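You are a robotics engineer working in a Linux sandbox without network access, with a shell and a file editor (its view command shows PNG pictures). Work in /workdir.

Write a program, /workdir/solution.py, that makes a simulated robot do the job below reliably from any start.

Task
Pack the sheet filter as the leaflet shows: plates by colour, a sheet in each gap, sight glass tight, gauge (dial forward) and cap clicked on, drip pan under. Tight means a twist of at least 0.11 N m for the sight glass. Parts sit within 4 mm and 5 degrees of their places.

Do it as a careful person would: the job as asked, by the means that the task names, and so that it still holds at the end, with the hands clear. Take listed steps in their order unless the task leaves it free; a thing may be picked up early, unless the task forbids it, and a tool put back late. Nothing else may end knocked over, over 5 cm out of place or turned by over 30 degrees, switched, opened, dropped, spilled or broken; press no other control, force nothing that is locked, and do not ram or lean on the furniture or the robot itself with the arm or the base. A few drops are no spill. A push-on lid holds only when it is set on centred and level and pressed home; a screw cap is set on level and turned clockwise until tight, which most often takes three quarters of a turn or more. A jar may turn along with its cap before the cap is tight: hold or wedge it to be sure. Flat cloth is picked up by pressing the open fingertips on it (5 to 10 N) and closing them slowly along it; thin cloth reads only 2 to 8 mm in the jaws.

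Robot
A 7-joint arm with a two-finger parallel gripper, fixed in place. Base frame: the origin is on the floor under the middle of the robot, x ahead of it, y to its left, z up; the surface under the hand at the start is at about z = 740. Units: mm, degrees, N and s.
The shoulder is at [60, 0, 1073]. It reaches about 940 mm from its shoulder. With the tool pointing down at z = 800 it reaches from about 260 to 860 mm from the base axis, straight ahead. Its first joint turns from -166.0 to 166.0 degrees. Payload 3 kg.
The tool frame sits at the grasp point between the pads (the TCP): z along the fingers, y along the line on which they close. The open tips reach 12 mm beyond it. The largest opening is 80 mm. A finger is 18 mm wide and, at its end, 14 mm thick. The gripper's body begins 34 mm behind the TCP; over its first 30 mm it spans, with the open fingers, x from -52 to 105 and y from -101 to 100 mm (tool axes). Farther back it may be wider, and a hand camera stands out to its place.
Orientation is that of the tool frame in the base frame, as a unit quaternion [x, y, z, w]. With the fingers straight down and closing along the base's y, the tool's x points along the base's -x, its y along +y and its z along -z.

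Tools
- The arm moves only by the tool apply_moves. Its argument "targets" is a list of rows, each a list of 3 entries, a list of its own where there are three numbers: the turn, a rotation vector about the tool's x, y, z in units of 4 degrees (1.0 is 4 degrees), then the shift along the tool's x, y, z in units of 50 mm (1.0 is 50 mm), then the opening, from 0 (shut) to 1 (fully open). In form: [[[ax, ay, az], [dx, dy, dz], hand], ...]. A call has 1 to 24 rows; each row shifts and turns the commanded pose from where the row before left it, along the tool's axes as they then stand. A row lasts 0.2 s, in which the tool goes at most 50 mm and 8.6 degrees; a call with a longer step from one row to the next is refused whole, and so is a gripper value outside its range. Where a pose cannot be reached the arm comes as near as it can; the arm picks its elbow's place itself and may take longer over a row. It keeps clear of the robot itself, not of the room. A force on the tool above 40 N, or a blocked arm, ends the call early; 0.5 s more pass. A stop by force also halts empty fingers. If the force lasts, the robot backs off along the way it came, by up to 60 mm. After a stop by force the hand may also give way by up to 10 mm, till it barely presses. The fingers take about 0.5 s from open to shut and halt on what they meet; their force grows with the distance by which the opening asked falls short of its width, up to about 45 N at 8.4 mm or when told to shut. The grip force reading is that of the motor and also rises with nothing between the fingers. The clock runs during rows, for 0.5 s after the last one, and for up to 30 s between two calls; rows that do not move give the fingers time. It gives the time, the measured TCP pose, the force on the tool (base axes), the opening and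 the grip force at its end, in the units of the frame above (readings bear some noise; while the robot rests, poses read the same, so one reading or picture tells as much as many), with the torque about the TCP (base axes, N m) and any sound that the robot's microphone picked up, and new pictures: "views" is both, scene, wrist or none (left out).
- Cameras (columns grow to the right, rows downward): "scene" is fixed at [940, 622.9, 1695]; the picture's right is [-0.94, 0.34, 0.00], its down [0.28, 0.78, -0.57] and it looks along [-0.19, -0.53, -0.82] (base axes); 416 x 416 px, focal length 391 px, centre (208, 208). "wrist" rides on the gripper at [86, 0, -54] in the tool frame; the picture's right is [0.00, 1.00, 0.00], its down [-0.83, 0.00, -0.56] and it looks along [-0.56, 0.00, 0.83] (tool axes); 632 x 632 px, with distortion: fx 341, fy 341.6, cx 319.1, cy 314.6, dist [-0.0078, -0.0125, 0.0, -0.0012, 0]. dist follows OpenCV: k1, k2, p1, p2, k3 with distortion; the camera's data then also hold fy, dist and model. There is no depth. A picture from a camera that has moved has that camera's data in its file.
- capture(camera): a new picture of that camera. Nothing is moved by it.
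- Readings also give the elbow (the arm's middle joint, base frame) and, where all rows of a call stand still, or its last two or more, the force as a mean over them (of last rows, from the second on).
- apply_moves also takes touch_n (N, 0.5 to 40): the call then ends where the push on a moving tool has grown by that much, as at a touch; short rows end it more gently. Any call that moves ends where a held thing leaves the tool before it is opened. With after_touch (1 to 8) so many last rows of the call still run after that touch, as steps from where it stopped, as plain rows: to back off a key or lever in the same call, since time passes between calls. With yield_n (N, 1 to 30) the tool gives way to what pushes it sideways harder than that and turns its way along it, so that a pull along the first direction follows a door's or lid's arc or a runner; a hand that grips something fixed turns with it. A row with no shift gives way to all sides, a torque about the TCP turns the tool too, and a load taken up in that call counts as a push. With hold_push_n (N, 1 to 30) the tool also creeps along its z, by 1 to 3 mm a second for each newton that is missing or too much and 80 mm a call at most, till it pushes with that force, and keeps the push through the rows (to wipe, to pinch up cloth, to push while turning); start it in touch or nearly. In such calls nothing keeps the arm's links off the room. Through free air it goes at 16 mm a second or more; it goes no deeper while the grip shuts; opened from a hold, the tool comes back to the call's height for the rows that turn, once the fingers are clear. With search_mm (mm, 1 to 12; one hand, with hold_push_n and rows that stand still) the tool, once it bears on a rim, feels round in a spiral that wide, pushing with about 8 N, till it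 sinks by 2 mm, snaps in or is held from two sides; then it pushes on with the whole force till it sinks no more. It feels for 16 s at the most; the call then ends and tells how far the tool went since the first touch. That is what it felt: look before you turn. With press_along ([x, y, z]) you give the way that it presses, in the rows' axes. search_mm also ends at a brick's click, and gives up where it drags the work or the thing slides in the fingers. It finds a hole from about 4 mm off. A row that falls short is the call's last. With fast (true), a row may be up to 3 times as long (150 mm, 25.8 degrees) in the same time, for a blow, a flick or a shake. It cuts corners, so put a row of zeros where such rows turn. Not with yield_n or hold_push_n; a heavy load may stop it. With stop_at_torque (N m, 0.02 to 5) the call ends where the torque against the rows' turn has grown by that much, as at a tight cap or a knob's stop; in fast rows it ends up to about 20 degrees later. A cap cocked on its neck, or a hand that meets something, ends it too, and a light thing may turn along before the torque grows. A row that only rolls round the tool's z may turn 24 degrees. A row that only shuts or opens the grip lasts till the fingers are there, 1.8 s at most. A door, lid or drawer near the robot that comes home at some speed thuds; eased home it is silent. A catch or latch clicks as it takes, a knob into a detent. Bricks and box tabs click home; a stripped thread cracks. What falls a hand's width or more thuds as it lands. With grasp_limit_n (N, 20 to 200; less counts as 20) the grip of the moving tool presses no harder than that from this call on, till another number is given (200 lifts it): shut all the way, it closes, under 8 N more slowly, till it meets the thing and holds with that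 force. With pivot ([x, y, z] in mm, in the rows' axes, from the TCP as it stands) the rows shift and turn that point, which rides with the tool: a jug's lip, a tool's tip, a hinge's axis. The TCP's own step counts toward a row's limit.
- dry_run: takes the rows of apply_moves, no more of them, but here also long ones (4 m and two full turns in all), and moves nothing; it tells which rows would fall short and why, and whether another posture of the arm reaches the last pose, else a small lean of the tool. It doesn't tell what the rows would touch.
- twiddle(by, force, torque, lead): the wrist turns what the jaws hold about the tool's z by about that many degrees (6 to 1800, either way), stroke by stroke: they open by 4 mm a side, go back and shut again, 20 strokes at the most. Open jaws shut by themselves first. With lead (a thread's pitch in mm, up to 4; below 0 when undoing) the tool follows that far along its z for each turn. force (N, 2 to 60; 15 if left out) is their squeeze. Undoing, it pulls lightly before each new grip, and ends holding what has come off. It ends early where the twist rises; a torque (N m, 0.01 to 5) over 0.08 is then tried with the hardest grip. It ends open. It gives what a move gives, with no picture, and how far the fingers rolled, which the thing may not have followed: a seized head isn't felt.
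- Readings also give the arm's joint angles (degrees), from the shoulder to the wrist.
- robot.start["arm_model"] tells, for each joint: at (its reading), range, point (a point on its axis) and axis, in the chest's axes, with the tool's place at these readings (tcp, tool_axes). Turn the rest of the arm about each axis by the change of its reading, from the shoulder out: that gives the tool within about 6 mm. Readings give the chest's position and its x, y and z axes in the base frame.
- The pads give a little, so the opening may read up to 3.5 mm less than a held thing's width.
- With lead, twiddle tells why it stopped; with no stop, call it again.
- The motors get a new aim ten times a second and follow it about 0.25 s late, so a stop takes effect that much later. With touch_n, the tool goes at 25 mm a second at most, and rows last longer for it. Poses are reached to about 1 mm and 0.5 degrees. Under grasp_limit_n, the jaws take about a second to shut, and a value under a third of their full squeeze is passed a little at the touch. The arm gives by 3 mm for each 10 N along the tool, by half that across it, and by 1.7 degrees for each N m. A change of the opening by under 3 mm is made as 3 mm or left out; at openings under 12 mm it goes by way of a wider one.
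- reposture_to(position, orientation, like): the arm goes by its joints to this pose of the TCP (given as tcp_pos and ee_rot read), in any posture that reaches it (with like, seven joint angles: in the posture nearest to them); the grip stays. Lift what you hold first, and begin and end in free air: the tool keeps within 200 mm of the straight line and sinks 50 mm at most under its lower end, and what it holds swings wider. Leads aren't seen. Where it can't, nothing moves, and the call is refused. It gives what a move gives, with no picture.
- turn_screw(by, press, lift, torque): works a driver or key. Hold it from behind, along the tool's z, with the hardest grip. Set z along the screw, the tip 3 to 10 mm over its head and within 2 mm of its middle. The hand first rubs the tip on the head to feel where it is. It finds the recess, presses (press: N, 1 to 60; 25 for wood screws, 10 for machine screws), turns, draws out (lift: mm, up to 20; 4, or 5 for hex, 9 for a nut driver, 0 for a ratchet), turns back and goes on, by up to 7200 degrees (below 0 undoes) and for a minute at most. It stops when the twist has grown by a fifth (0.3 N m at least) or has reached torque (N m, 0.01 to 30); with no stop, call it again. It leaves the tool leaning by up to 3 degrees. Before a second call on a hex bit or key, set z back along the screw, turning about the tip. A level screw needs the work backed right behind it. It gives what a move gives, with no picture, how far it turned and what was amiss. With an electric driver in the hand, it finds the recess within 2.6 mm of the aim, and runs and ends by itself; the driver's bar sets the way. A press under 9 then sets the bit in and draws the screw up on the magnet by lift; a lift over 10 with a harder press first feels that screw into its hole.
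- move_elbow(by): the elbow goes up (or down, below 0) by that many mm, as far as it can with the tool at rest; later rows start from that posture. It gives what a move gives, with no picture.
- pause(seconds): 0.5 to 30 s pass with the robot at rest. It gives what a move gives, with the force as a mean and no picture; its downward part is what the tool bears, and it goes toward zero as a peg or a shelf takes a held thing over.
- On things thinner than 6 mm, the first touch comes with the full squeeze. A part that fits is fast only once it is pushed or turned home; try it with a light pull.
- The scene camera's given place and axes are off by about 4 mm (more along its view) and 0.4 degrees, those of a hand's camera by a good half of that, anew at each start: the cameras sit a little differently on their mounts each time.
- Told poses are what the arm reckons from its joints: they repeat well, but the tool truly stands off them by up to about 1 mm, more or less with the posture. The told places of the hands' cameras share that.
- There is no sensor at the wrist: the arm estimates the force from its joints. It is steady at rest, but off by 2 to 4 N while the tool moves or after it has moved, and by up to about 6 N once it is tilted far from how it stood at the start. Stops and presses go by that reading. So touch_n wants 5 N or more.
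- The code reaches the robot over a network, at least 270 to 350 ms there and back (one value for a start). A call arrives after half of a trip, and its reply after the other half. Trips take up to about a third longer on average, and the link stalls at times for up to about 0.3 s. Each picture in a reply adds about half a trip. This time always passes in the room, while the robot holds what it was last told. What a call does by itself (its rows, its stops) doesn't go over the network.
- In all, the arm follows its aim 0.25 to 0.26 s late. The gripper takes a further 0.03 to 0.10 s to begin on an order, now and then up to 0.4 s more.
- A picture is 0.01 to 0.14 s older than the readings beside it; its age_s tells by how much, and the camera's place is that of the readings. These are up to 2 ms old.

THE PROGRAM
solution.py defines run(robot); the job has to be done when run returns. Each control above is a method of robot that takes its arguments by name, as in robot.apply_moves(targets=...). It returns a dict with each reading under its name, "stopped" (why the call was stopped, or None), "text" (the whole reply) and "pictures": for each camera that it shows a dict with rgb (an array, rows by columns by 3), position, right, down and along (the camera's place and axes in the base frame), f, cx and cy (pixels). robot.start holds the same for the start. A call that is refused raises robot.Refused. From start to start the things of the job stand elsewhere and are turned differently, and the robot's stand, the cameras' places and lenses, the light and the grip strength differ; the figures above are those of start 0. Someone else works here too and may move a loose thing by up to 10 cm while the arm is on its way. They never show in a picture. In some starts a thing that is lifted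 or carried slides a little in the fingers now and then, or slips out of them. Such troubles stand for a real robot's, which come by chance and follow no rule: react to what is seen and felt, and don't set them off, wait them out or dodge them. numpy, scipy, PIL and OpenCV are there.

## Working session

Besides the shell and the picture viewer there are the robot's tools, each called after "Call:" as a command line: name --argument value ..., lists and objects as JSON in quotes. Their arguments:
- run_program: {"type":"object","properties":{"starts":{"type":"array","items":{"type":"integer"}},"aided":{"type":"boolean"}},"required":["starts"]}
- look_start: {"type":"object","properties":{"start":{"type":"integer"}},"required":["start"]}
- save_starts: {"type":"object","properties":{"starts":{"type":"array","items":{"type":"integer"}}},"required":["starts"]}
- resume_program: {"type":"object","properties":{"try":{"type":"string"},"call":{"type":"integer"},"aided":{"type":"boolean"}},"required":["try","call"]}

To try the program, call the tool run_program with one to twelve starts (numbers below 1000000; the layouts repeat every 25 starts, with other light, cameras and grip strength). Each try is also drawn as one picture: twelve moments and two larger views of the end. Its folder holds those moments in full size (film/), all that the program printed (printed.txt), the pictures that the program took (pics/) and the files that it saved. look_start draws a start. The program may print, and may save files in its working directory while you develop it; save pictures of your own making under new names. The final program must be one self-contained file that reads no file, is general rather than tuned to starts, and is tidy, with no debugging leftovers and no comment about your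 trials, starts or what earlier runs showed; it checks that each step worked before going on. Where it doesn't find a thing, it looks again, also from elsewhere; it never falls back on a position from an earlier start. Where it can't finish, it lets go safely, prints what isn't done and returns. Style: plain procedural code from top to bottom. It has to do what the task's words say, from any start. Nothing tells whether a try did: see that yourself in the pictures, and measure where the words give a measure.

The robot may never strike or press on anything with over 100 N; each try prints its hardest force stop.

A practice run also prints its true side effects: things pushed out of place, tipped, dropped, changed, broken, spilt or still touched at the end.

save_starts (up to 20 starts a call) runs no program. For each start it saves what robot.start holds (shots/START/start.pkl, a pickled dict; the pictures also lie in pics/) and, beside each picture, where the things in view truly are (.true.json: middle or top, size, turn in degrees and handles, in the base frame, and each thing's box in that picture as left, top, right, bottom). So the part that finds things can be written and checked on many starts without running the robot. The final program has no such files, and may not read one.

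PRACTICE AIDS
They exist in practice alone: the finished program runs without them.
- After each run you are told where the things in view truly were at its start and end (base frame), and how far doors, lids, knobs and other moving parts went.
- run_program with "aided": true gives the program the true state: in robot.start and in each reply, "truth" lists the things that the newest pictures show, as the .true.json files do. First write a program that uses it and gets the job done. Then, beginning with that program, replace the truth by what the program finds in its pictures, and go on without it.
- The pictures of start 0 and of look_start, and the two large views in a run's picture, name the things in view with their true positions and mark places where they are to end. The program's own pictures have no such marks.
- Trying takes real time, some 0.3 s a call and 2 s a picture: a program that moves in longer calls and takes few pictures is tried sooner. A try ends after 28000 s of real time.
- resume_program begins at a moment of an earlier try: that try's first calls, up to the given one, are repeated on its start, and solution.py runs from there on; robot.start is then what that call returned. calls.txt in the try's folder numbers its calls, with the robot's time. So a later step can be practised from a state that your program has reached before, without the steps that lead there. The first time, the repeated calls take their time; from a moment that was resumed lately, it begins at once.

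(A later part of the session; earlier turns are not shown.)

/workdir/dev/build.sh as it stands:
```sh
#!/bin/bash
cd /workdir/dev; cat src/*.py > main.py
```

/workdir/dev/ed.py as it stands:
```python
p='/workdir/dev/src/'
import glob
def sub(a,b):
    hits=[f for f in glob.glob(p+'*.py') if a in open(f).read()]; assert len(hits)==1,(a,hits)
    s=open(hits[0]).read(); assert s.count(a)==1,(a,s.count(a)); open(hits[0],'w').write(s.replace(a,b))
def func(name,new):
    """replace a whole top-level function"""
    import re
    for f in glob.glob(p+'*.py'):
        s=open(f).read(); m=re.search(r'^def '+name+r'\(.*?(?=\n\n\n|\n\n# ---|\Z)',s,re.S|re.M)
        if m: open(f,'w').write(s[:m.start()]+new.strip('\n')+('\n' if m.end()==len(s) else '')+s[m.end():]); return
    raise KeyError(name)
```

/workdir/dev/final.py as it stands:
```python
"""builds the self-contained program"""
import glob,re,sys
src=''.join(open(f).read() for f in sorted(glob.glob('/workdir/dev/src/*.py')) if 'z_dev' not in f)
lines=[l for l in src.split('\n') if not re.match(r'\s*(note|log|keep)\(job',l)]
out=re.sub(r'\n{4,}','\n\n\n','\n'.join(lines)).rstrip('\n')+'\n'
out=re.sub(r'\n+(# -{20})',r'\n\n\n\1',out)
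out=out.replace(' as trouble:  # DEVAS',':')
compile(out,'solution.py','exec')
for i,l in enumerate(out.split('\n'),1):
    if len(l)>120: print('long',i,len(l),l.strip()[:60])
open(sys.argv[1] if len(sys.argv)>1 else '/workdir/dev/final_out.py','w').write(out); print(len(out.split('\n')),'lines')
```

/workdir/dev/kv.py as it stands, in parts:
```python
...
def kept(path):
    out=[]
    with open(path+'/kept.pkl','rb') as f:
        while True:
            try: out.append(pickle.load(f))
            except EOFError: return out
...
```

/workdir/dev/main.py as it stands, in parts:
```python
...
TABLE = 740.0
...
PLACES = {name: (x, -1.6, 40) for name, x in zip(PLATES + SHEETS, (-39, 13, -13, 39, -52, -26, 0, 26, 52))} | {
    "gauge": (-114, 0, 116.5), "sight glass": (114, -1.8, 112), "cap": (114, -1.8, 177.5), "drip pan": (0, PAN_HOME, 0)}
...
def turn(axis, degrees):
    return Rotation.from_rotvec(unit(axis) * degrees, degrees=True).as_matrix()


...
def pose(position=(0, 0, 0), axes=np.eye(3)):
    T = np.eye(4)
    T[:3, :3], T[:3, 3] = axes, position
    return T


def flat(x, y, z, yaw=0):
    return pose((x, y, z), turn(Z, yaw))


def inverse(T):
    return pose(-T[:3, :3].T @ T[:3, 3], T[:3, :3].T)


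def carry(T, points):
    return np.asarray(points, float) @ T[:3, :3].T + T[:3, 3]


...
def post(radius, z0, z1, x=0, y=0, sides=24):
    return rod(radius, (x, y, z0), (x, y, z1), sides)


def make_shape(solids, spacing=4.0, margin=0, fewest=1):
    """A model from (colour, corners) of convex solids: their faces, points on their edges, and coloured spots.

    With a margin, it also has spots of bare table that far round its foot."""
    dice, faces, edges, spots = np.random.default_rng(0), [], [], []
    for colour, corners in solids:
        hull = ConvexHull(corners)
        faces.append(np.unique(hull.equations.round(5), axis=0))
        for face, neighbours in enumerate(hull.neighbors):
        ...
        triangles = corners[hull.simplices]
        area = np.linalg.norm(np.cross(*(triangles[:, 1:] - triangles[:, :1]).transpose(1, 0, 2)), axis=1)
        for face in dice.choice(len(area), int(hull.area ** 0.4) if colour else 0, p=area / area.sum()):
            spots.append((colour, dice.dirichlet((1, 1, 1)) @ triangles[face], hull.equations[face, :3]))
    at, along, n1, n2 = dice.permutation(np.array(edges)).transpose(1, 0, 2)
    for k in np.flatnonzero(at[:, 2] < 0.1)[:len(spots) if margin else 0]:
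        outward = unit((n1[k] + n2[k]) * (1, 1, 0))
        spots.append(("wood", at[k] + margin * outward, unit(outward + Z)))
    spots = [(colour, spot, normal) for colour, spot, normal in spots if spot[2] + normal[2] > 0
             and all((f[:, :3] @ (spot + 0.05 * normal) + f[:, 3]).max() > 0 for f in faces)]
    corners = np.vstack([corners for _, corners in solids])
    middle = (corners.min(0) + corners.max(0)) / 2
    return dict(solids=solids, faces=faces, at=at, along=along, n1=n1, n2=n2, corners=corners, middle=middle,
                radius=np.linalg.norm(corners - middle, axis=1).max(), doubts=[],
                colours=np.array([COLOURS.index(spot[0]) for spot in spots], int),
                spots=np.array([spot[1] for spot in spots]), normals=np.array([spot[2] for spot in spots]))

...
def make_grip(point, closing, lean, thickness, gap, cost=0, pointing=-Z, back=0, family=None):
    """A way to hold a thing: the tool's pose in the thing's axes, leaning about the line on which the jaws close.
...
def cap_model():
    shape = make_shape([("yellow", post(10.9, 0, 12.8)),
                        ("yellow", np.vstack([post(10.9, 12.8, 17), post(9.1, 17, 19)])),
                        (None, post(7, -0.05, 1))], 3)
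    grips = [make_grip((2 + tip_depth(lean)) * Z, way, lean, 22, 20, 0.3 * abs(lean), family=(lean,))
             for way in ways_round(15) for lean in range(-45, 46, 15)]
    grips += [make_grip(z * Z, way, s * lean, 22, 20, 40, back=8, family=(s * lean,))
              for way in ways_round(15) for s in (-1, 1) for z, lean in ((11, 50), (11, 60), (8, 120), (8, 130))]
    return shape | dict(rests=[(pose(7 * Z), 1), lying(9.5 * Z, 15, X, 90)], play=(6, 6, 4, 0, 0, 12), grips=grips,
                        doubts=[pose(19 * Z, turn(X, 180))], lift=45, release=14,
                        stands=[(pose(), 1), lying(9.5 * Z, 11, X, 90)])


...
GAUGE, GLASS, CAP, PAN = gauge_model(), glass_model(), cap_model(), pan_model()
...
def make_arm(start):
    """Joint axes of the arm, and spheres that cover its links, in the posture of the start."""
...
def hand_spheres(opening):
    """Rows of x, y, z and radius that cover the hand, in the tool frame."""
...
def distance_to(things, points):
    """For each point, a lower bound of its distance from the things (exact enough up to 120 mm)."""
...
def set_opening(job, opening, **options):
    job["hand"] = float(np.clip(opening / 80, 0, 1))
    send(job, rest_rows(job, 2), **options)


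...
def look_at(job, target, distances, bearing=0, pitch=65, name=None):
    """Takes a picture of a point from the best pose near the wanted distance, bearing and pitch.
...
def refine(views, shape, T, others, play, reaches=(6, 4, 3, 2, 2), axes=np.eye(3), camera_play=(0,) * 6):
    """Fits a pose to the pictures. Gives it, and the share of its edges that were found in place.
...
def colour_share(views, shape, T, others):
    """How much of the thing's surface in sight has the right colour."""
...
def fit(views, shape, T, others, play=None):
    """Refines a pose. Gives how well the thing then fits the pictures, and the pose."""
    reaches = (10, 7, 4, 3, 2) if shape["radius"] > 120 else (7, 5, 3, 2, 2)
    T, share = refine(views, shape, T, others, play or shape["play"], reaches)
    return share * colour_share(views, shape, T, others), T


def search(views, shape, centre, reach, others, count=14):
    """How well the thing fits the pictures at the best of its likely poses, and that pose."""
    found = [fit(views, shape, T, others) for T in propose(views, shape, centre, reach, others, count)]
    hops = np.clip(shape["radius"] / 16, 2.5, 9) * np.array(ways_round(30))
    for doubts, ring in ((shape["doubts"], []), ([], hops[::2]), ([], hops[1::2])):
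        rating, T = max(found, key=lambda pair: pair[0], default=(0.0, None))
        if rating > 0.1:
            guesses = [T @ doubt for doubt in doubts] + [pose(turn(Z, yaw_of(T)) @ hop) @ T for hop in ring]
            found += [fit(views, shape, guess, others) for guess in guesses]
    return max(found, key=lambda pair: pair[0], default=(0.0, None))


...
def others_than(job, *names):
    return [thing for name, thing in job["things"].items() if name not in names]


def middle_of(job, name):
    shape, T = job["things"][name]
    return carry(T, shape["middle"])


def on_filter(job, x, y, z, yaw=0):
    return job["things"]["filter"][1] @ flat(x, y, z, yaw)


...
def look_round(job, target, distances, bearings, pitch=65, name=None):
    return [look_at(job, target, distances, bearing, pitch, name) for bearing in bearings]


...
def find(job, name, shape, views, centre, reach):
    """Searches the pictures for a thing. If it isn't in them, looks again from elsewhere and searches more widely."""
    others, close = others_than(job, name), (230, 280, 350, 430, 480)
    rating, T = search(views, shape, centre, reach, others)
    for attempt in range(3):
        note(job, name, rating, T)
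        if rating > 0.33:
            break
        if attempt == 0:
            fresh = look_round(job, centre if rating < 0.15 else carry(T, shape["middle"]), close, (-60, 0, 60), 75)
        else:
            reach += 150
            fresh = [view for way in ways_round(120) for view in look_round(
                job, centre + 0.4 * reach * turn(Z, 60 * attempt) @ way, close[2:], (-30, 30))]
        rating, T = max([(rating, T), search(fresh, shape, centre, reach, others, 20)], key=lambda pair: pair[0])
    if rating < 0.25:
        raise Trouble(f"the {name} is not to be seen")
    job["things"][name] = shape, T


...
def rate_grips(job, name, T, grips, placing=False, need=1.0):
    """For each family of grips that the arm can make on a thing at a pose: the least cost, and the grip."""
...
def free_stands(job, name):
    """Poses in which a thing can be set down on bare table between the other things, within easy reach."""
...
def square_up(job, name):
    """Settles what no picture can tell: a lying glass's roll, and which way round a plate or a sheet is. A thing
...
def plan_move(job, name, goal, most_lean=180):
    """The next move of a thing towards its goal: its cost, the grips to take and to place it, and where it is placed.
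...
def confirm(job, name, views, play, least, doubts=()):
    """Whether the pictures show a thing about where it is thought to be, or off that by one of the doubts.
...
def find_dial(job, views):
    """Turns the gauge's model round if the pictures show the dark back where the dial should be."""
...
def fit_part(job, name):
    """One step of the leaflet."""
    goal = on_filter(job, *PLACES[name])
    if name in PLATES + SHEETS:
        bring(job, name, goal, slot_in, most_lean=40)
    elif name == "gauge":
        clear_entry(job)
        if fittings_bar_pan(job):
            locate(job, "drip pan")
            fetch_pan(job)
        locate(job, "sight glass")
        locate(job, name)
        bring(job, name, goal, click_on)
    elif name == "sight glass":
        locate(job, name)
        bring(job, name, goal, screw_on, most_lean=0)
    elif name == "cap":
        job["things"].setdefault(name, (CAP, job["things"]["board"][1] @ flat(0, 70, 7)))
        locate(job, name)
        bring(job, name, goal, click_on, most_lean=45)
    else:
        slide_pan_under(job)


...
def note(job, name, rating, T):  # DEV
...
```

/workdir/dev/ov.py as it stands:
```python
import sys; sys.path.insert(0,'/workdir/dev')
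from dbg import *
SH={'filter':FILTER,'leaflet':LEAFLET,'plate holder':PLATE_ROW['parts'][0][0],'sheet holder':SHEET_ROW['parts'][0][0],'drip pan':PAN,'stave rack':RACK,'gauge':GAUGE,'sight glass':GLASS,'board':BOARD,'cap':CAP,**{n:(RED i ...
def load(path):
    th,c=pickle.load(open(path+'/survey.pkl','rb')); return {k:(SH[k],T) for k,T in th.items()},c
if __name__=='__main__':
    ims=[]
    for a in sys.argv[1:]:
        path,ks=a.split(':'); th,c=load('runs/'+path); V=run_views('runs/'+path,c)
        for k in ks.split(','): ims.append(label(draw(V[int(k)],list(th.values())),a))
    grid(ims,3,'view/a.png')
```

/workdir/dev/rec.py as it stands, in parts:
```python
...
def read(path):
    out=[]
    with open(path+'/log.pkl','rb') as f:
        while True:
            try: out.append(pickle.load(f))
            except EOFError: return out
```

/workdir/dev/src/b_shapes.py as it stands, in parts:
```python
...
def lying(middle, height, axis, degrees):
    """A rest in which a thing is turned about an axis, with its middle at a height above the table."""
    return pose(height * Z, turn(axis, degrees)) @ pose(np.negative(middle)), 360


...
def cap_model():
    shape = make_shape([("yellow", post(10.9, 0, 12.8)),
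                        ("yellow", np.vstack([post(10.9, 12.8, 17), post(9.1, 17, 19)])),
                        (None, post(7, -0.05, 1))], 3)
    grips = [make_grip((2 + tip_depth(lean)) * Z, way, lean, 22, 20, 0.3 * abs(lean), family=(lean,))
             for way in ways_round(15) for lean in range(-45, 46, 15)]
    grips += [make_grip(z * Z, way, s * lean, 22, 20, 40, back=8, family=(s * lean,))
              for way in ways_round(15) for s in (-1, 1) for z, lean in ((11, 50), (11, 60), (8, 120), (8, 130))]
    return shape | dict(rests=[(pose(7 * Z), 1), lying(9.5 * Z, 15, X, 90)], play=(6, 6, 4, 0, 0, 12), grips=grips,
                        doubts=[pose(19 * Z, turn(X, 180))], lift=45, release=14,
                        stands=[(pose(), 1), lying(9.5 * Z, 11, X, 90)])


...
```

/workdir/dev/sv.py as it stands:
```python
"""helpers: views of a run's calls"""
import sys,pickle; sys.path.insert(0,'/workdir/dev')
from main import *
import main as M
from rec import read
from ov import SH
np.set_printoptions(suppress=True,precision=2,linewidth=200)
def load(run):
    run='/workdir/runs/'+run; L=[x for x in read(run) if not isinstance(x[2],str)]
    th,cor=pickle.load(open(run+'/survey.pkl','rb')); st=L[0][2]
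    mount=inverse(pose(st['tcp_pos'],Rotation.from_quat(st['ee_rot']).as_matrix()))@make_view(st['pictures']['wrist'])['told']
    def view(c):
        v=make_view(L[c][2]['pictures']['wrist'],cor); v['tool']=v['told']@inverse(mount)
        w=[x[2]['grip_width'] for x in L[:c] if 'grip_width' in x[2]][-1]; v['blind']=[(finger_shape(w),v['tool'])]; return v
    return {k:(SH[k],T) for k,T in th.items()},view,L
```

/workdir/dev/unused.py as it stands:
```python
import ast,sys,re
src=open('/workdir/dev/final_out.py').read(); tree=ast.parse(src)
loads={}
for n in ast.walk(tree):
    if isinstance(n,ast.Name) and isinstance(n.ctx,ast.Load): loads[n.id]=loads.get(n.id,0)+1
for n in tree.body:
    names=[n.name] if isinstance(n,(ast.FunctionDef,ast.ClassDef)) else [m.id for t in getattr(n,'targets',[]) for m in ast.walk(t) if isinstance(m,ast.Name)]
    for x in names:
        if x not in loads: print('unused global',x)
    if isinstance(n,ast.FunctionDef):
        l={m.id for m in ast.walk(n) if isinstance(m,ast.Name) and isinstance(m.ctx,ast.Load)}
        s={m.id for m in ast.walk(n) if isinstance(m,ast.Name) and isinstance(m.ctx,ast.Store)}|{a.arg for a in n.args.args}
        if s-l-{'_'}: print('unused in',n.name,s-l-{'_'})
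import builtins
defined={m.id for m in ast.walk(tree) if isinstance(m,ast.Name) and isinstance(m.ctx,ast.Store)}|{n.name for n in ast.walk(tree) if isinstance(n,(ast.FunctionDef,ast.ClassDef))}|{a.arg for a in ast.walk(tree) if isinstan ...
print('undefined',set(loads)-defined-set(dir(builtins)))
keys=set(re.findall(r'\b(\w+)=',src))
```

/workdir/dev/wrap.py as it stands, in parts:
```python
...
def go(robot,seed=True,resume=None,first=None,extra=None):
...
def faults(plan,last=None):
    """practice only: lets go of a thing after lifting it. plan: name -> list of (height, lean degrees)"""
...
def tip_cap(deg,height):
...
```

View /workdir/view/a.png

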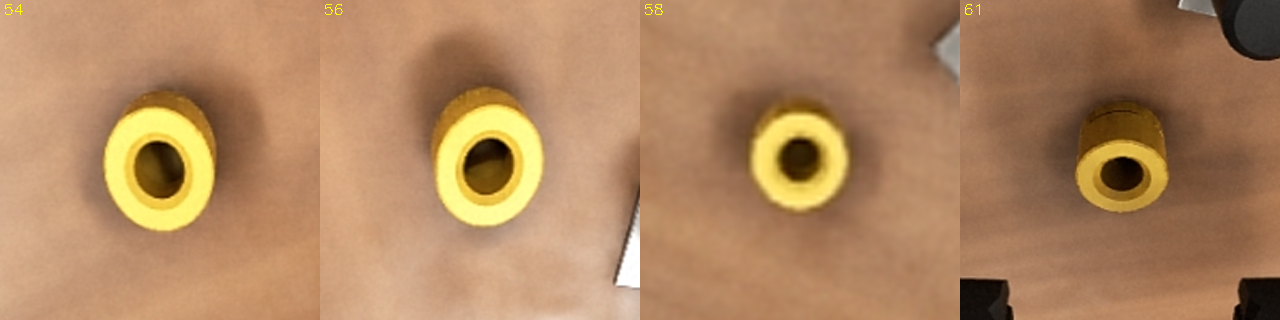

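```bash
cd /workdir && cat > /tmp/f3.py <<'EOF'
import sys; sys.path.insert(0,'/workdir/dev')
from sv import *
th,view,L=load('035_start1004'); F=th['filter'][1]; others=[t for n,t in th.items() if n!='cap']
for cs in ([54,56,58],[54,56],[58],[61]):
    V=[view(c) for c in cs]
    for T in (F@flat(160.6,-142.3,0),F@flat(160.6,-142.3,0)@CAP['doubts'][0]):
        T2,share=refine(V,CAP,T,others,CAP['play'],(7,5,3,2,2))
        print(cs,round(share,2),round(colour_share(V,CAP,T2,others),2),(inverse(F)@T2)[:3,3])
    r,T=search(V,CAP,(F@flat(160,-142,0))[:3,3],40,others); print('search',r,(inverse(F)@T)[:3,2:].T)
EOF
python3 /tmp/f3.py
```

```text
[54, 56, 58] 0.64 0.79 [ 160.56 -142.31    2.92]
[54, 56, 58] 0.75 0.09 [ 160.36 -142.34   18.71]
search 0.5106498324864476 [[   0.      0.      1.  ]
 [ 160.51 -142.33    2.87]]
[54, 56] 0.55 0.75 [ 160.65 -142.27    3.2 ]
[54, 56] 0.79 0.07 [ 160.36 -142.35   18.77]
search 0.4320846115119564 [[   0.      0.      1.  ]
 [ 160.67 -142.24    3.64]]
[58] 0.78 0.92 [ 160.41 -142.73    0.38]
[58] 0.65 0.0 [ 161.06 -144.08   19.23]
search 0.6566682246719913 [[   0.      0.      1.  ]
 [ 159.77 -141.49    7.01]]
[61] 0.52 0.53 [ 160.46 -141.89    2.08]
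[61] 0.8 0.0 [ 160.33 -142.59   18.63]
search 0.31884688257027616 [[   0.      0.      1.  ]
 [ 160.6  -141.07    3.11]]
```

```bash
cd /workdir && cat > /tmp/e.py <<'EOF'
import sys; sys.path.insert(0,'/workdir/dev')
from ed import *
sub('def make_shape(solids, spacing=4.0, margin=0, fewest=1):','def make_shape(solids, spacing=4.0, margin=0, fewest=1, underside=False):')
sub('''if spot[2] + normal[2] > 0
''','''if (underside or spot[2] + normal[2] > 0)
''')
sub("(None, post(7, -0.05, 1))], 3)","(None, post(6.7, -0.1, 1))], 3, underside=True)")
sub('''make_grip(z * Z, way, s * lean, 22, 20, 40, back=8, family=(s * lean,))
              for way in ways_round(15) for s in (-1, 1) for z, lean in ((11, 50), (11, 60), (8, 120), (8, 130))]''',
'''make_grip(z * Z, way, lean, 22, 20, 40, back=9, family=(lean,)) for way in ways_round(15)
              for z, leans in ((13, (-60, -50, 50, 60)), (6, (-130, -120, 120, 130))) for lean in leans]''')
EOF
python3 /tmp/e.py; dev/build.sh; python3 /tmp/f3.py; cat > /tmp/f4.py <<'EOF'
import sys; sys.path.insert(0,'/workdir/dev')
from main import *
import ov,kv,pickle,main
from rec import read
main.log=lambda job,*t:print(*t)
for run in ('035_start1020','035_start1004'):
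  path='/workdir/runs/'+run
  K=kv.kept(path); th=K[-1][4]; th=dict(th); name='cap'; th[name]=K[-1][3][0]
  start=read(path)[0][2]
  job=dict(arm=make_arm(start),things={k:(ov.SH[k],T) for k,T in th.items()},homes={},floor=TABLE,held=None,hindered=[],left=['cap','drip pan'])
  T0=th[name]; F=th['filter']; goal=on_filter(job,*PLACES[name])
  for label,T in [('as is',T0)]+[(f'yaw {a}',pose(T0[:3,3],turn(Z,a)@T0[:3,:3])) for a in (90,180,270)]+[('upside down',flat(*T0[:2,3],TABLE)@CAP['doubts'][0])]:
    job['things'][name]=CAP,T; print(run,label,(inverse(F)@T)[:3,2:].T.round(1).tolist())
    for k in range(4):
        cost,take,place,target=plan_move(job,name,goal,45)
        if np.isinf(cost) or target is goal: break
        print('   ',take['family'],(inverse(F)@target)[:3,2:].T.round(1).tolist()); job['things'][name]=CAP,target
EOF
python3 /tmp/f4.py
```

```text
[54, 56, 58] 0.64 0.79 [ 160.56 -142.31    2.92]
[54, 56, 58] 0.73 0.69 [ 160.36 -142.33   18.58]
search 0.6085421854761107 [[  -0.     -0.     -1.  ]
 [ 160.4  -142.33   18.66]]
[54, 56] 0.55 0.75 [ 160.65 -142.27    3.2 ]
[54, 56] 0.75 0.58 [ 160.37 -142.33   18.62]
search 0.7552721180222309 [[  -0.     -0.     -1.  ]
 [ 160.38 -142.34   18.62]]
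[58] 0.78 0.92 [ 160.41 -142.73    0.38]
[58] 0.64 0.65 [ 161.   -144.07   19.14]
search 0.6566682246719913 [[   0.      0.      1.  ]
 [ 159.77 -141.49    7.01]]
[61] 0.52 0.53 [ 160.46 -141.89    2.08]
[61] 0.8 0.48 [ 160.47 -142.23   19.2 ]
search 0.38426211224581724 [[   0.08   -1.      0.  ]
 [ 159.22 -132.66   11.45]]
035_start1020 as is [[1.0, -0.0, 0.0], [278.2, -105.2, 11.3]]
plan cap: direct inf best inf of 109 here 3 there 7
035_start1020 yaw 90 [[0.0, 1.0, 0.0], [278.2, -105.2, 11.3]]
plan cap: direct inf best inf of 109 here 2 there 7
035_start1020 yaw 180 [[-1.0, 0.0, 0.0], [278.2, -105.2, 11.3]]
plan cap: direct inf best inf of 109 here 4 there 7
035_start1020 yaw 270 [[-0.0, -1.0, 0.0], [278.2, -105.2, 11.3]]
plan cap: direct inf best inf of 109 here 2 there 7
035_start1020 upside down [[0.0, 0.0, -1.0], [278.2, -105.2, 19.0]]
plan cap: direct inf best inf of 109 here 1 there 7
035_start1004 as is [[0.1, 1.0, -0.0], [156.3, -173.9, 10.9]]
plan cap: direct inf best inf of 1 here 0 there 7
035_start1004 yaw 90 [[-1.0, 0.1, -0.0], [156.3, -173.9, 10.9]]
plan cap: direct inf best inf of 1 here 0 there 7
035_start1004 yaw 180 [[-0.1, -1.0, -0.0], [156.3, -173.9, 10.9]]
plan cap: direct inf best inf of 1 here 0 there 7
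035_start1004 yaw 270 [[1.0, -0.1, -0.0], [156.3, -173.9, 10.9]]
plan cap: direct inf best inf of 1 here 0 there 7
035_start1004 upside down [[-0.0, 0.0, -1.0], [156.3, -173.9, 19.0]]
plan cap: direct inf best inf of 109 here 1 there 7
```

```bash
cd /workdir && cat > /tmp/f5.py <<'EOF'
exec(open('/tmp/f4.py').read().split('  for label')[0].replace("for run in ('035_start1020','035_start1004'):","for run in ('035_start1020',):"))
print({f:round(c) for f,(c,g) in rate_grips(job,name,T0,CAP['grips']).items()})
for st in free_stands(job,name)[::9]:
    print((inverse(F)@st)[:3,2:].T.round().tolist(),{f:round(c) for f,(c,g) in rate_grips(job,name,st,CAP['grips'],need=2).items()})
H=hand_spheres(42); H[:,3]+=np.where(H[:,3]>6,2,0)
for g in CAP['grips'][-8:]:
    for lab,R in (('up',pose()),('lying',lying(9.5*Z,11,Y,90)[0]),('lying2',lying(9.5*Z,11,X,90)[0]),('lying3',lying(9.5*Z,11,X,-90)[0]),('down',CAP['doubts'][0])):
        gg=[x for x in CAP['grips'] if x['family']==g['family']]
        h=[(carry(R@x['pose'],H[:,:3])[:,2]-H[:,3]) for x in gg]; b=max(h,key=lambda v:v.min())
        if b.min()>-5: print(g['family'],lab,b.min().round(1),H[b.argmin()])
EOF
python3 /tmp/f5.py
```

```text
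{(-60,): 58, (60,): 59, (120,): 62}
[[0.0, 0.0, 1.0], [-5.0, -190.0, 0.0]] {(0,): 82, (15,): 46, (30,): 61, (45,): 71, (-15,): 48, (-30,): 61, (50,): 78}
[[0.0, 0.0, 1.0], [310.0, -130.0, 0.0]] {(-15,): 47, (0,): 40, (15,): 46, (30,): 55, (-30,): 61, (45,): 70, (50,): 77}
[[0.0, 0.0, 1.0], [-335.0, -40.0, 0.0]] {(0,): 40, (15,): 47, (30,): 58, (45,): 69, (50,): 75}
[[0.0, 0.0, 1.0], [-200.0, -55.0, 0.0]] {(0,): 40}
[[0.0, 0.0, 1.0], [85.0, -175.0, 0.0]] {(30,): 59, (45,): 70, (-15,): 46, (0,): 70, (15,): 46, (-30,): 59, (50,): 76}
[[0.0, 0.0, 1.0], [295.0, -40.0, 0.0]] {(-15,): 47, (0,): 40, (15,): 47, (30,): 56, (-30,): 90}
(-60,) lying 4.6 [-7. 33. 10.  2.]
(-60,) lying2 4.6 [ -7. -23.  10.   2.]
(-60,) lying3 4.6 [-7. 33. 10.  2.]
(-50,) lying 3.7 [-7. 33. 10.  2.]
(-50,) lying2 3.7 [ -7. -23.  10.   2.]
(-50,) lying3 3.7 [-7. 33. 10.  2.]
(50,) up 5.0 [ -7. -23.  10.   2.]
(60,) lying 4.6 [  7. -33.  10.   2.]
(60,) lying2 4.6 [  7. -33.  10.   2.]
(60,) lying3 4.6 [  7. -23.  10.   2.]
(-130,) down 5.0 [ -7. -23.  10.   2.]
(-120,) lying 4.6 [ 7. 33. 10.  2.]
(-120,) lying2 4.6 [  7. -23.  10.   2.]
(-120,) lying3 4.6 [ 7. 33. 10.  2.]
(120,) lying 4.6 [ -7. -33.  10.   2.]
(120,) lying2 4.6 [ -7. -33.  10.   2.]
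(120,) lying3 4.6 [ -7. -23.  10.   2.]
(130,) lying 3.7 [ -7. -33.  10.   2.]
(130,) lying2 3.7 [ -7. -33.  10.   2.]
(130,) lying3 3.7 [ -7. -23.  10.   2.]
```

```bash
cd /workdir && cat > /tmp/e.py <<'EOF'
import sys; sys.path.insert(0,'/workdir/dev')
from ed import *
sub("(6, (-130, -120, 120, 130))","(4, (-126, -120, 120, 126))")
sub("stands=[(pose(), 1), lying(9.5 * Z, 11, X, 90)])","stands=[(pose(), 1), lying(9.5 * Z, 19, X, 90)])")
sub("click_on, most_lean=45)","click_on, most_lean=60)")
EOF
python3 /tmp/e.py; dev/build.sh; sed -i 's/goal,45)/goal,60)/' /tmp/f4.py; python3 /tmp/f4.py; cat > /tmp/f5.py <<'EOF'
exec(open('/tmp/f4.py').read().split('  for label')[0].replace("for run in ('035_start1020','035_start1004'):","for run in ('035_start1004',):"))
print(T0.round(2))
for need in (1,-2,-6,-15): print(need,{f:round(c) for f,(c,g) in rate_grips(job,name,T0,CAP['grips'],need=need).items()})
print({n:distance_to([t],T0[None,:3,3]).round() for n,t in job['things'].items()})
EOF
python3 /tmp/f5.py
```

```text
035_start1020 as is [[1.0, -0.0, 0.0], [278.2, -105.2, 11.3]]
plan cap: direct 134 best 134 of 1 here 4 there 11
035_start1020 yaw 90 [[0.0, 1.0, 0.0], [278.2, -105.2, 11.3]]
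plan cap: direct inf best 300 of 55 here 2 there 11
    (120,) [[0.7, -0.7, 0.0], [303.3, -123.3, 19.0]]
plan cap: direct 114 best 114 of 1 here 6 there 11
035_start1020 yaw 180 [[-1.0, 0.0, 0.0], [278.2, -105.2, 11.3]]
plan cap: direct 139 best 139 of 1 here 4 there 11
035_start1020 yaw 270 [[-0.0, -1.0, 0.0], [278.2, -105.2, 11.3]]
plan cap: direct 163 best 163 of 55 here 2 there 11
035_start1020 upside down [[0.0, 0.0, -1.0], [278.2, -105.2, 19.0]]
plan cap: direct inf best 331 of 109 here 1 there 11
    (-126,) [[-0.7, 0.7, 0.0], [316.7, -136.7, 19.0]]
plan cap: direct 119 best 119 of 1 here 7 there 11
035_start1004 as is [[0.1, 1.0, -0.0], [156.3, -173.9, 10.9]]
plan cap: direct inf best inf of 1 here 0 there 11
035_start1004 yaw 90 [[-1.0, 0.1, -0.0], [156.3, -173.9, 10.9]]
plan cap: direct inf best inf of 1 here 0 there 11
035_start1004 yaw 180 [[-0.1, -1.0, -0.0], [156.3, -173.9, 10.9]]
plan cap: direct inf best inf of 1 here 0 there 11
035_start1004 yaw 270 [[1.0, -0.1, -0.0], [156.3, -173.9, 10.9]]
plan cap: direct inf best inf of 1 here 0 there 11
035_start1004 upside down [[-0.0, 0.0, -1.0], [156.3, -173.9, 19.0]]
plan cap: direct inf best 366 of 109 here 1 there 11
    (-126,) [[1.0, -0.0, 0.0], [105.6, -175.0, 19.0]]
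plan cap: direct 142 best 142 of 1 here 6 there 11
[[ 1.4000e-01  0.0000e+00 -9.9000e-01  7.6217e+02]
 [ 9.9000e-01 -0.0000e+00  1.4000e-01  2.9143e+02]
 [ 0.0000e+00 -1.0000e+00 -0.0000e+00  7.5089e+02]
 [ 0.0000e+00  0.0000e+00  0.0000e+00  1.0000e+00]]
1 {}
-2 {}
-6 {}
-15 {(60,): 87, (-60,): 69, (-50,): 77}
{'filter': array([120.]), 'leaflet': array([120.]), 'plate holder': array([120.]), 'first red plate': array([120.]), 'second red plate': array([120.]), 'first blue plate': array([120.]), 'second blue plate': array([120.]), 'sheet holder': array([120.]), 'sheet 1': array([120.]), 'sheet 2': array([120.]), 'sheet 3': array([120.]), 'sheet 4': array([120.]), 'sheet 5': array([120.]), 'drip pan': array([69.]), 'stave rack': array([120.]), 'gauge': array([120.]), 'board': array([120.]), 'sight glass': array([120.]), 'cap': array([0.])}
```

```bash
cd /workdir && cat > /tmp/e.py <<'EOF'
import sys; sys.path.insert(0,'/workdir/dev')
from ed import *
func('locate','''def look_closely(job, name):
    radius = job["things"][name][0]["radius"]
    distances = 3 * radius * np.array([1, 1.25, 1.6]) + 60 * (radius < 70)
    return look_round(job, middle_of(job, name), distances, (-45, 45), name=name)


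def locate(job, name):
    """Looks at a thing from two sides. If it isn't where it was, searches for it and sees how it lies now."""
    square_up(job, name)
    shape, centre = job["things"][name][0], middle_of(job, name)
    set_opening(job, 80)
    views = look_closely(job, name)
    if not confirm(job, name, views, shape["play"], 0.55, shape["doubts"]):
        find(job, name, shape, views + [look_at(job, centre, (330, 400), pitch=80)], centre, 150)
        views = look_closely(job, name)
        rating, T = search(views, shape, middle_of(job, name), 30, others_than(job, name))
        note(job, f"again {name}", rating, T)
        if rating > fit(views, *job["things"][name], others_than(job, name))[0]:
            job["things"][name] = shape, T
        confirm(job, name, views, shape["play"], 0.55)
    if shape is GAUGE:
        find_dial(job, views)
    square_up(job, name)
''')
EOF
python3 /tmp/e.py; dev/build.sh; grep -n -A22 'def look_closely' dev/main.py; grep -h -B1 -A1 -E '^(first|second|sheet|gauge|sight|cap|drip)[a-z0-9 ]* [01]\.[0-9][0-9] ' runs/03[01]*/log.txt | grep -c . ; for f in runs/029*/log.txt runs/031*/log.txt; do grep -v '^  \[' $f | awk -v f=$f '/^plan/{p=1} p&&/^(first|second|sheet|gauge|sight|cap|drip)[a-z0-9 ]* [01]\.[0-9][0-9] /{print f": "prev; print "      "$0} {prev=$0}' | cut -c1-170; done
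```

```text
1239:def look_closely(job, name):
1240-    radius = job["things"][name][0]["radius"]
1241-    distances = 3 * radius * np.array([1, 1.25, 1.6]) + 60 * (radius < 70)
1242-    return look_round(job, middle_of(job, name), distances, (-45, 45), name=name)
1243-
1244-
1245-def locate(job, name):
1246-    """Looks at a thing from two sides. If it isn't where it was, searches for it and sees how it lies now."""
1247-    square_up(job, name)
1248-    shape, centre = job["things"][name][0], middle_of(job, name)
1249-    set_opening(job, 80)
1250-    views = look_closely(job, name)
1251-    if not confirm(job, name, views, shape["play"], 0.55, shape["doubts"]):
1252-        find(job, name, shape, views + [look_at(job, centre, (330, 400), pitch=80)], centre, 150)
1253-        views = look_closely(job, name)
1254-        rating, T = search(views, shape, middle_of(job, name), 30, others_than(job, name))
1255-        note(job, f"again {name}", rating, T)
1256-        if rating > fit(views, *job["things"][name], others_than(job, name))[0]:
1257-            job["things"][name] = shape, T
1258-        confirm(job, name, views, shape["play"], 0.55)
1259-    if shape is GAUGE:
1260-        find_dial(job, views)
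1261-    square_up(job, name)
211
runs/029_start36/log.txt: confirm2 gauge moved [3.7 7.5] colour 0.44 0.19 [295.8  10.4   8.8] yaw -25.8 tilt 85.2
      gauge 0.59 [301.8   0.5  11.2] yaw -32.9 tilt 90.0
runs/029_start77/log.txt: confirm2 sight glass moved [4.8 4.2] colour 0.67 0.49 [306.8   1.4  21.7] yaw -179.9 tilt 87.7
      sight glass 0.53 [312.6   0.   24.3] yaw 177.9 tilt 90.9
runs/031_start61/log.txt: confirm2 gauge moved [2.5 6.8] colour 0.64 0.37 [304.9 -22.3  15.9] yaw -25.3 tilt 90.8
      gauge 0.52 [306.3 -27.   11. ] yaw -27.9 tilt 90.0
runs/031_start72/log.txt: confirm2 sight glass moved [1.8 2.6] colour 0.53 0.48 [362.9 -34.7  22.1] yaw 149.7 tilt 89.1
      sight glass 0.43 [366.5 -36.6  23.4] yaw 153.3 tilt 89.4
runs/031_start72/log.txt: confirm2 sight glass moved [3.1 1.3] colour 0.50 0.32 [ 207.8 -112.1   14.5] yaw 135.3 tilt 88.1
      sight glass 0.45 [ 202.9 -108.2   15.4] yaw 135.2 tilt 90.5
runs/031_start73/log.txt: confirm2 second red plate moved [8.8 4.6] colour 0.01 0.16 [-111.   123.4  238.9] yaw -6.9 tilt 5.4
      second red plate 0.04 [-6.8 23.8  9.5] yaw -163.2 tilt 11.3
runs/031_start73/log.txt: second red plate 0.04 [-6.8 23.8  9.5] yaw -163.2 tilt 11.3
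      second red plate 0.07 [ 4.5 31.2  9.4] yaw -169.5 tilt 12.1
runs/031_start73/log.txt: second red plate 0.07 [ 4.5 31.2  9.4] yaw -169.5 tilt 12.1
      second red plate 0.23 [-17.5   5.8   7.8] yaw 175.6 tilt 3.8
runs/031_start73/log.txt: confirm2 second red plate moved [8.6 4.5] colour 0.01 0.16 [-111.3  123.2  239.2] yaw -6.4 tilt 5.4
      second red plate 0.07 [-4.4 46.6  9.9] yaw -152.4 tilt 13.1
runs/031_start73/log.txt: second red plate 0.07 [-4.4 46.6  9.9] yaw -152.4 tilt 13.1
      second red plate 0.07 [-4.4 46.6  9.9] yaw -152.4 tilt 13.1
runs/031_start73/log.txt: second red plate 0.07 [-4.4 46.6  9.9] yaw -152.4 tilt 13.1
      second red plate 0.18 [-21.7  -2.3   4.4] yaw -1.2 tilt 6.1
runs/031_start75/log.txt: confirm2 gauge moved [ 7.3 16. ] colour 0.58 0.28 [ 343.2 -106.9   11.3] yaw -17.5 tilt 15.7
      gauge 0.68 [ 356.7 -122.6   12.1] yaw -11.8 tilt 0.2
runs/031_start75/log.txt: confirm2 sight glass moved [1.6 3.2] colour 0.61 0.35 [319.8 -24.9  18.8] yaw 46.8 tilt 83.1
      sight glass 0.55 [326.4 -33.8  19.8] yaw 48.3 tilt 86.2
runs/031_start75/log.txt: confirm2 cap moved [0.9 0. ] colour 0.31 0.11 [383.3  28.    7.9] yaw -90.0 tilt 0.0
      cap 0.54 [387.4  20.9   8.1] yaw -90.0 tilt 0.0
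runs/031_start82/log.txt: confirm2 sight glass moved [7.5 5.1] colour 0.41 0.32 [360.5 -84.8  30.3] yaw -99.1 tilt 96.3
      sight glass 0.46 [365.5 -97.5  23.7] yaw -102.7 tilt 92.7
runs/031_start83/log.txt: confirm2 sight glass moved [3.4 1.1] colour 0.53 0.37 [306.1  47.3  16.8] yaw -89.6 tilt 91.2
      sight glass 0.54 [305.4  37.1  14.6] yaw -94.2 tilt 89.3
runs/031_start84/log.txt: confirm2 cap moved [1.1 0. ] colour 0.42 0.17 [348.7  65.4   8.1] yaw 11.3 tilt 0.0
      cap 0.49 [345.9  74.2   8.7] yaw 90.0 tilt 0.0
runs/031_start87/log.txt: confirm2 sight glass moved [2.6 3.2] colour 0.52 0.31 [355.4 -92.9  52.9] yaw 82.8 tilt 3.1
      sight glass 0.50 [353.6 -90.4   6.6] yaw -45.7 tilt 2.7
runs/031_start87/log.txt: confirm2 drip pan moved [9.6 0.1] colour 0.40 0.38 [ 121.7 -222.2    0. ] yaw -85.0 tilt 0.0
      drip pan 0.62 [ 125.7 -232.5    0. ] yaw -84.5 tilt 0.0
```

```bash
cd /workdir && cat > /tmp/e.py <<'EOF'
import sys; sys.path.insert(0,'/workdir/dev')
from ed import *
sub('''        views = look_closely(job, name)
        rating, T = search(views, shape, middle_of(job, name), 30, others_than(job, name))
        note(job, f"again {name}", rating, T)
        if rating > fit(views, *job["things"][name], others_than(job, name))[0]:
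            job["things"][name] = shape, T
        confirm(job, name, views, shape["play"], 0.55)
''','''        views, others = look_closely(job, name), others_than(job, name)
        rating, T = best_of([fit(views, *job["things"][name], others),
                             search(views, shape, middle_of(job, name), 30, others)])
        note(job, f"again {name}", rating, T)
        if rating > 0.25:
            job["things"][name] = shape, T
''')
sub('''def search(views, shape, centre, reach, others, count=14):''','''def best_of(found):
    return max(found, key=lambda pair: pair[0], default=(0.0, None))


def search(views, shape, centre, reach, others, count=14):''')
sub("rating, T = max(found, key=lambda pair: pair[0], default=(0.0, None))","rating, T = best_of(found)")
sub('''others) for guess in guesses]
    return max(found, key=lambda pair: pair[0], default=(0.0, None))''','''others) for guess in guesses]
    return best_of(found)''')
sub("rating, T = max([(rating, T), search(fresh, shape, centre, reach, others, 20)], key=lambda pair: pair[0])","rating, T = best_of([(rating, T), search(fresh, shape, centre, reach, others, 20)])")
EOF
python3 /tmp/e.py; dev/build.sh; python3 dev/final.py; python3 dev/unused.py | tail -3
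cat > solution.py <<'EOF'
import sys; sys.path.insert(0,'/workdir/dev')
from wrap import *
import os
def run(robot):
    s=int(os.getcwd().split('start')[-1])%25
    faults({'cap':[(40,tip_cap(*{4:(72,60),20:(76,66),6:(70,60)}[s]))]},'cap'); go(robot,seed=True,first='sight glass')
EOF
```

```text
1707 lines
undefined {'cv2', 'Rotation', 'ConvexHull', 'np', 'suppress'}
```

Call:
run_program --starts '[1004,1020,1006]'

```text
start 1004: the program ran to its end; ended at 383 s after 182 calls; force stops 0; side effects: none; picture: runs/036_start1004/film.png
truly, at the start (base frame, mm): inlet plate middle [460.0, -162.0, 813.0], turned 107.0 degrees; outlet plate middle [431.0, -66.0, 813.0], turned 107.0 degrees; inlet plate middle [446.0, -114.0, 813.0], turned 107.0 degrees; outlet plate middle [417.0, -18.0, 813.0], turned 107.0 degrees; filter sheet middle [771.0, -141.0, 810.0], turned 96.0 degrees; filter sheet middle [767.0, -104.0, 810.0], turned 96.0 degrees; filter sheet middle [763.0, -66.0, 810.0], turned 96.0 degrees; filter sheet middle [759.0, -28.0, 810.0], turned 96.0 degrees; filter sheet middle [754.0, 10.0, 810.0], turned 96.0 degrees; drip pan middle [618.0, 364.0, 755.0], turned 65.0 degrees; pressure gauge middle [647.0, 499.0, 790.0], turned 86.0 degrees; sight glass middle [570.0, 505.0, 787.0], turned 86.0 degrees; vent cap middle [490.0, 527.0, 757.0], turned 29.0 degrees; leaflet middle [353.0, 332.0, 873.0], turned 89.0 degrees
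truly, at the end (base frame, mm): inlet plate middle [460.0, -162.0, 813.0], turned 107.0 degrees; outlet plate middle [431.0, -66.0, 813.0], turned 107.0 degrees; inlet plate middle [446.0, -114.0, 813.0], turned 107.0 degrees; outlet plate middle [417.0, -18.0, 813.0], turned 107.0 degrees; filter sheet middle [771.0, -141.0, 810.0], turned 96.0 degrees; filter sheet middle [767.0, -104.0, 810.0], turned 96.0 degrees; filter sheet middle [763.0, -66.0, 810.0], turned 96.0 degrees; filter sheet middle [759.0, -28.0, 810.0], turned 96.0 degrees; filter sheet middle [754.0, 10.0, 810.0], turned 96.0 degrees; drip pan middle [618.0, 364.0, 755.0], turned 65.0 degrees; pressure gauge middle [647.0, 499.0, 790.0], turned 86.0 degrees; sight glass middle [590.0, 249.0, 891.0], turned 38.0 degrees; vent cap middle [738.0, 273.0, 751.0], turned 167.0 degrees; leaflet middle [353.0, 332.0, 873.0], turned 89.0 degrees
Stopped: there is no way to hold the cap. Not done: cap, drip pan.
181

start 1020: the program ran to its end; ended at 669 s after 296 calls; force stops 0; side effects: none; picture: runs/036_start1020/film.png
truly, at the start (base frame, mm): inlet plate middle [796.0, 316.0, 813.0], turned -106.0 degrees; outlet plate middle [769.0, 219.0, 813.0], turned -106.0 degrees; inlet plate middle [783.0, 267.0, 813.0], turned -106.0 degrees; outlet plate middle [755.0, 171.0, 813.0], turned -106.0 degrees; filter sheet middle [492.0, 266.0, 810.0], turned -105.0 degrees; filter sheet middle [482.0, 229.0, 810.0], turned -105.0 degrees; filter sheet middle [472.0, 192.0, 810.0], turned -105.0 degrees; filter sheet middle [462.0, 156.0, 810.0], turned -105.0 degrees; filter sheet middle [452.0, 119.0, 810.0], turned -105.0 degrees; drip pan middle [600.0, -219.0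, 755.0], turned -94.0 degrees; pressure gauge middle [604.0, -438.0, 790.0], turned -72.0 degrees; sight glass middle [678.0, -414.0, 787.0], turned -72.0 degrees; vent cap middle [758.0, -375.0, 757.0], turned -4.0 degrees; sheet holder middle [472.0, 192.0, 757.0], turned -105.0 degrees
truly, at the end (base frame, mm): inlet plate middle [796.0, 316.0, 813.0], turned -106.0 degrees; outlet plate middle [769.0, 219.0, 813.0], turned -106.0 degrees; inlet plate middle [783.0, 267.0, 813.0], turned -106.0 degrees; outlet plate middle [755.0, 171.0, 813.0], turned -106.0 degrees; filter sheet middle [492.0, 266.0, 810.0], turned -105.0 degrees; filter sheet middle [482.0, 229.0, 810.0], turned -105.0 degrees; filter sheet middle [472.0, 192.0, 810.0], turned -105.0 degrees; filter sheet middle [462.0, 156.0, 810.0], turned -105.0 degrees; filter sheet middle [452.0, 119.0, 810.0], turned -105.0 degrees; drip pan middle [605.0, -285.0, 755.0], turned -90.0 degrees; pressure gauge middle [604.0, -438.0, 790.0], turned -72.0 degrees; sight glass middle [660.0, -149.0, 891.0], turned 134.0 degrees; vent cap middle [660.0, -149.0, 928.0], turned -61.0 degrees
Stopped: practice ends. Not done: cap, drip pan.
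373

start 1006: the program ran to its end; ended at 479 s after 184 calls; force stops 0; side effects: none; picture: runs/036_start1006/film.png
truly, at the start (base frame, mm): inlet plate middle [386.0, -264.0, 813.0], turned 97.0 degrees; outlet plate middle [373.0, -165.0, 813.0], turned 97.0 degrees; inlet plate middle [379.0, -215.0, 813.0], turned 97.0 degrees; outlet plate middle [367.0, -115.0, 813.0], turned 97.0 degrees; filter sheet middle [629.0, -160.0, 810.0], turned 63.0 degrees; filter sheet middle [646.0, -126.0, 810.0], turned 63.0 degrees; filter sheet middle [664.0, -92.0, 810.0], turned 63.0 degrees; filter sheet middle [681.0, -59.0, 810.0], turned 63.0 degrees; filter sheet middle [699.0, -25.0, 810.0], turned 63.0 degrees; drip pan middle [567.0, 294.0, 755.0], turned 118.0 degrees; pressure gauge middle [651.0, 458.0, 790.0], turned 98.0 degrees; sight glass middle [575.0, 447.0, 787.0], turned 98.0 degrees; vent cap middle [505.0, 437.0, 757.0], turned 98.0 degrees; leaflet middle [323.0, 274.0, 873.0], turned 84.0 degrees
truly, at the end (base frame, mm): inlet plate middle [386.0, -264.0, 813.0], turned 97.0 degrees; outlet plate middle [373.0, -165.0, 813.0], turned 97.0 degrees; inlet plate middle [379.0, -215.0, 813.0], turned 97.0 degrees; outlet plate middle [367.0, -115.0, 813.0], turned 97.0 degrees; filter sheet middle [629.0, -160.0, 810.0], turned 63.0 degrees; filter sheet middle [646.0, -126.0, 810.0], turned 63.0 degrees; filter sheet middle [664.0, -92.0, 810.0], turned 63.0 degrees; filter sheet middle [681.0, -59.0, 810.0], turned 63.0 degrees; filter sheet middle [699.0, -25.0, 810.0], turned 63.0 degrees; drip pan middle [567.0, 294.0, 755.0], turned 118.0 degrees; pressure gauge middle [651.0, 458.0, 790.0], turned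 98.0 degrees; sight glass middle [540.0, 199.0, 891.0], turned -22.0 degrees; vent cap middle [845.0, 246.0, 751.0], turned 8.0 degrees; leaflet middle [323.0, 274.0, 873.0], turned 84.0 degrees
Stopped: there is no way to hold the cap. Not done: cap, drip pan.
212
```

```bash
cd /workdir && for s in 1004 1020 1006; do echo == $s; grep -v '^  \[' runs/036_start$s/log.txt | cut -c1-160 | awk '/FAULT/{f=1} f' | head -$([ $s = 1020 ] && echo 60 || echo 9); done
```

```text
== 1004
FAULT cap 40
took cap lean 15 drop 0 o42
TROUBLE the cap slipped out of the fingers
confirm2 cap moved [3.6 1.8] colour 0.00 0.02 [ 179.7 -172.3   99.3] yaw 70.9 tilt 71.9
cap 0.67 [ 129.  -147.8   10.9] yaw 76.9 tilt 90.0
again cap 0.60 [ 128.6 -148.    10.9] yaw 77.3 tilt 90.0
plan cap: direct inf best inf of 1 here 0 there 11
TROUBLE there is no way to hold the cap
confirm2 cap moved [0.3 0.2] colour 0.78 0.87 [ 128.6 -147.9   10.7] yaw 77.1 tilt 90.0
== 1020
FAULT cap 40
took cap lean 15 drop 0 o42
TROUBLE the cap slipped out of the fingers
confirm2 cap moved [3.3 1.6] colour 0.07 0.14 [ 219.8 -168.8  105.6] yaw -91.7 tilt 76.0
cap 0.62 [ 230.5 -150.5    3.4] yaw 88.1 tilt 0.0
again cap 0.39 [ 230.3 -151.1    2.6] yaw 88.0 tilt 0.0
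plan cap: direct 43 best 43 of 1 here 7 there 11
confirm1 cap moved [0.2 0.1] colour 0.67 0.62 [ 230.1 -151.1    2.6] yaw 88.0 tilt 0.0
took cap lean 0 drop 0 o42
in hand cap 0.44 [-0.2  0.3 12.4] [ 0.  -4.3  0. ]
touches at 3.5
no snap at 9.8
in hand cap 0.46 [-0.3  0.1 -0.8] [0.  0.1 0. ]
touches at 3.1
no snap at 10.8
in hand cap 0.50 [-0.1  0.1 -0.1] [0.  0.5 0. ]
touches at 2.9
no snap at 11.7
TROUBLE the cap doesn't click on
in hand cap 0.46 [ 0.1 -0.  -0.2] [-0.   0.2 -0. ]
set down left 0.0 over -2.1
confirm2 cap moved [ 18.7 180. ] colour 0.00 0.02 [ 227.7 -149.4   19. ] yaw -46.8 tilt 179.7
cap 0.48 [ 194.1 -176.9   11.3] yaw 130.1 tilt 90.0
again cap 0.39 [ 194.2 -176.6   11.4] yaw 129.3 tilt 90.0
plan cap: direct inf best inf of 1 here 0 there 11
confirm2 drip pan moved [0. 0.] colour 0.76 0.80 [184.2 -61.6   0. ] yaw -3.6 tilt 0.0
room: aside drip pan 44
confirm1 drip pan moved [0.4 0. ] colour 0.66 0.81 [184.6 -61.6   0. ] yaw -3.6 tilt 0.0
took drip pan lean 0 drop 0 o36
in hand drip pan 0.42 [-0.5  0.2  0.4] [-0.   0.1  0.1]
set down left 0.0 over -0.2
confirm2 cap moved [0.4 0.3] colour 0.59 0.66 [ 194.2 -176.5   11. ] yaw 129.6 tilt 90.0
plan cap: direct inf best inf of 1 here 0 there 11
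confirm2 drip pan moved [1.2 0.3] colour 0.75 0.83 [251.  -55.5   0. ] yaw -0.4 tilt 0.0
room: aside drip pan 32
confirm1 drip pan moved [0. 0.] colour 0.67 0.79 [251.  -55.6   0. ] yaw -0.4 tilt 0.0
took drip pan lean 0 drop 0 o36
in hand drip pan 0.42 [-0.9  0.3  0.3] [-0.  -0.   0.1]
TROUBLE the drip pan slipped out of the fingers
confirm2 cap moved [0.3 0.8] colour 0.58 0.55 [ 194.1 -176.6   11.3] yaw 130.4 tilt 90.0
cap 0.38 [ 194.1 -176.4   11.4] yaw 129.6 tilt 90.0
again cap 0.38 [ 193.9 -176.8   11.3] yaw 130.9 tilt 90.0
plan cap: direct inf best inf of 1 here 0 there 11
confirm2 drip pan moved [2.4 0.6] colour 0.75 0.82 [251.4 -56.5   0. ] yaw -0.5 tilt 0.0
room: aside drip pan 32
confirm1 drip pan moved [0.2 0. ] colour 0.66 0.79 [251.3 -56.7   0. ] yaw -0.5 tilt 0.0
took drip pan lean 0 drop 0 o36
in hand drip pan 0.42 [-1.   0.2  0. ] [-0.1  0.1  0.1]
set down left 0.0 over -0.4
confirm2 cap moved [0.5 0.2] colour 0.64 0.75 [ 194.1 -176.9   11.8] yaw 131.1 tilt 90.0
plan cap: direct inf best inf of 1 here 0 there 11
confirm2 drip pan moved [0.8 0.1] colour 0.76 0.84 [250.6 -56.    0. ] yaw -0.1 tilt 0.0
room: aside drip pan 32
confirm1 drip pan moved [0.2 0. ] colour 0.67 0.79 [250.5 -55.9   0. ] yaw -0.2 tilt 0.0
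took drip pan lean 0 drop 0 o36
in hand drip pan 0.44 [-0.9  0.3  0. ] [-0.  -0.1  0.1]
set down left 0.0 over -0.5
confirm2 cap moved [0.1 0.2] colour 0.66 0.76 [ 194.1 -176.9   11.7] yaw 131.3 tilt 90.0
plan cap: direct inf best inf of 1 here 0 there 11
confirm2 drip pan moved [0.8 0.1] colour 0.74 0.82 [250.4 -55.5   0. ] yaw 0.1 tilt 0.0
== 1006
FAULT cap 40
took cap lean 0 drop 0 o42
TROUBLE the cap slipped out of the fingers
confirm2 cap moved [0.4 0.9] colour 0.00 0.01 [ 163.2 -176.3  101.6] yaw 145.2 tilt 70.1
cap 0.54 [ 171.1 -307.1   13. ] yaw -81.9 tilt 90.0
again cap 0.17 [ 171.  -305.1   11.1] yaw -82.2 tilt 90.0
plan cap: direct inf best inf of 1 here 0 there 11
TROUBLE there is no way to hold the cap
confirm2 cap moved [2.8 0.3] colour 0.26 0.62 [ 170.9 -304.9   11.4] yaw -82.2 tilt 90.0
```

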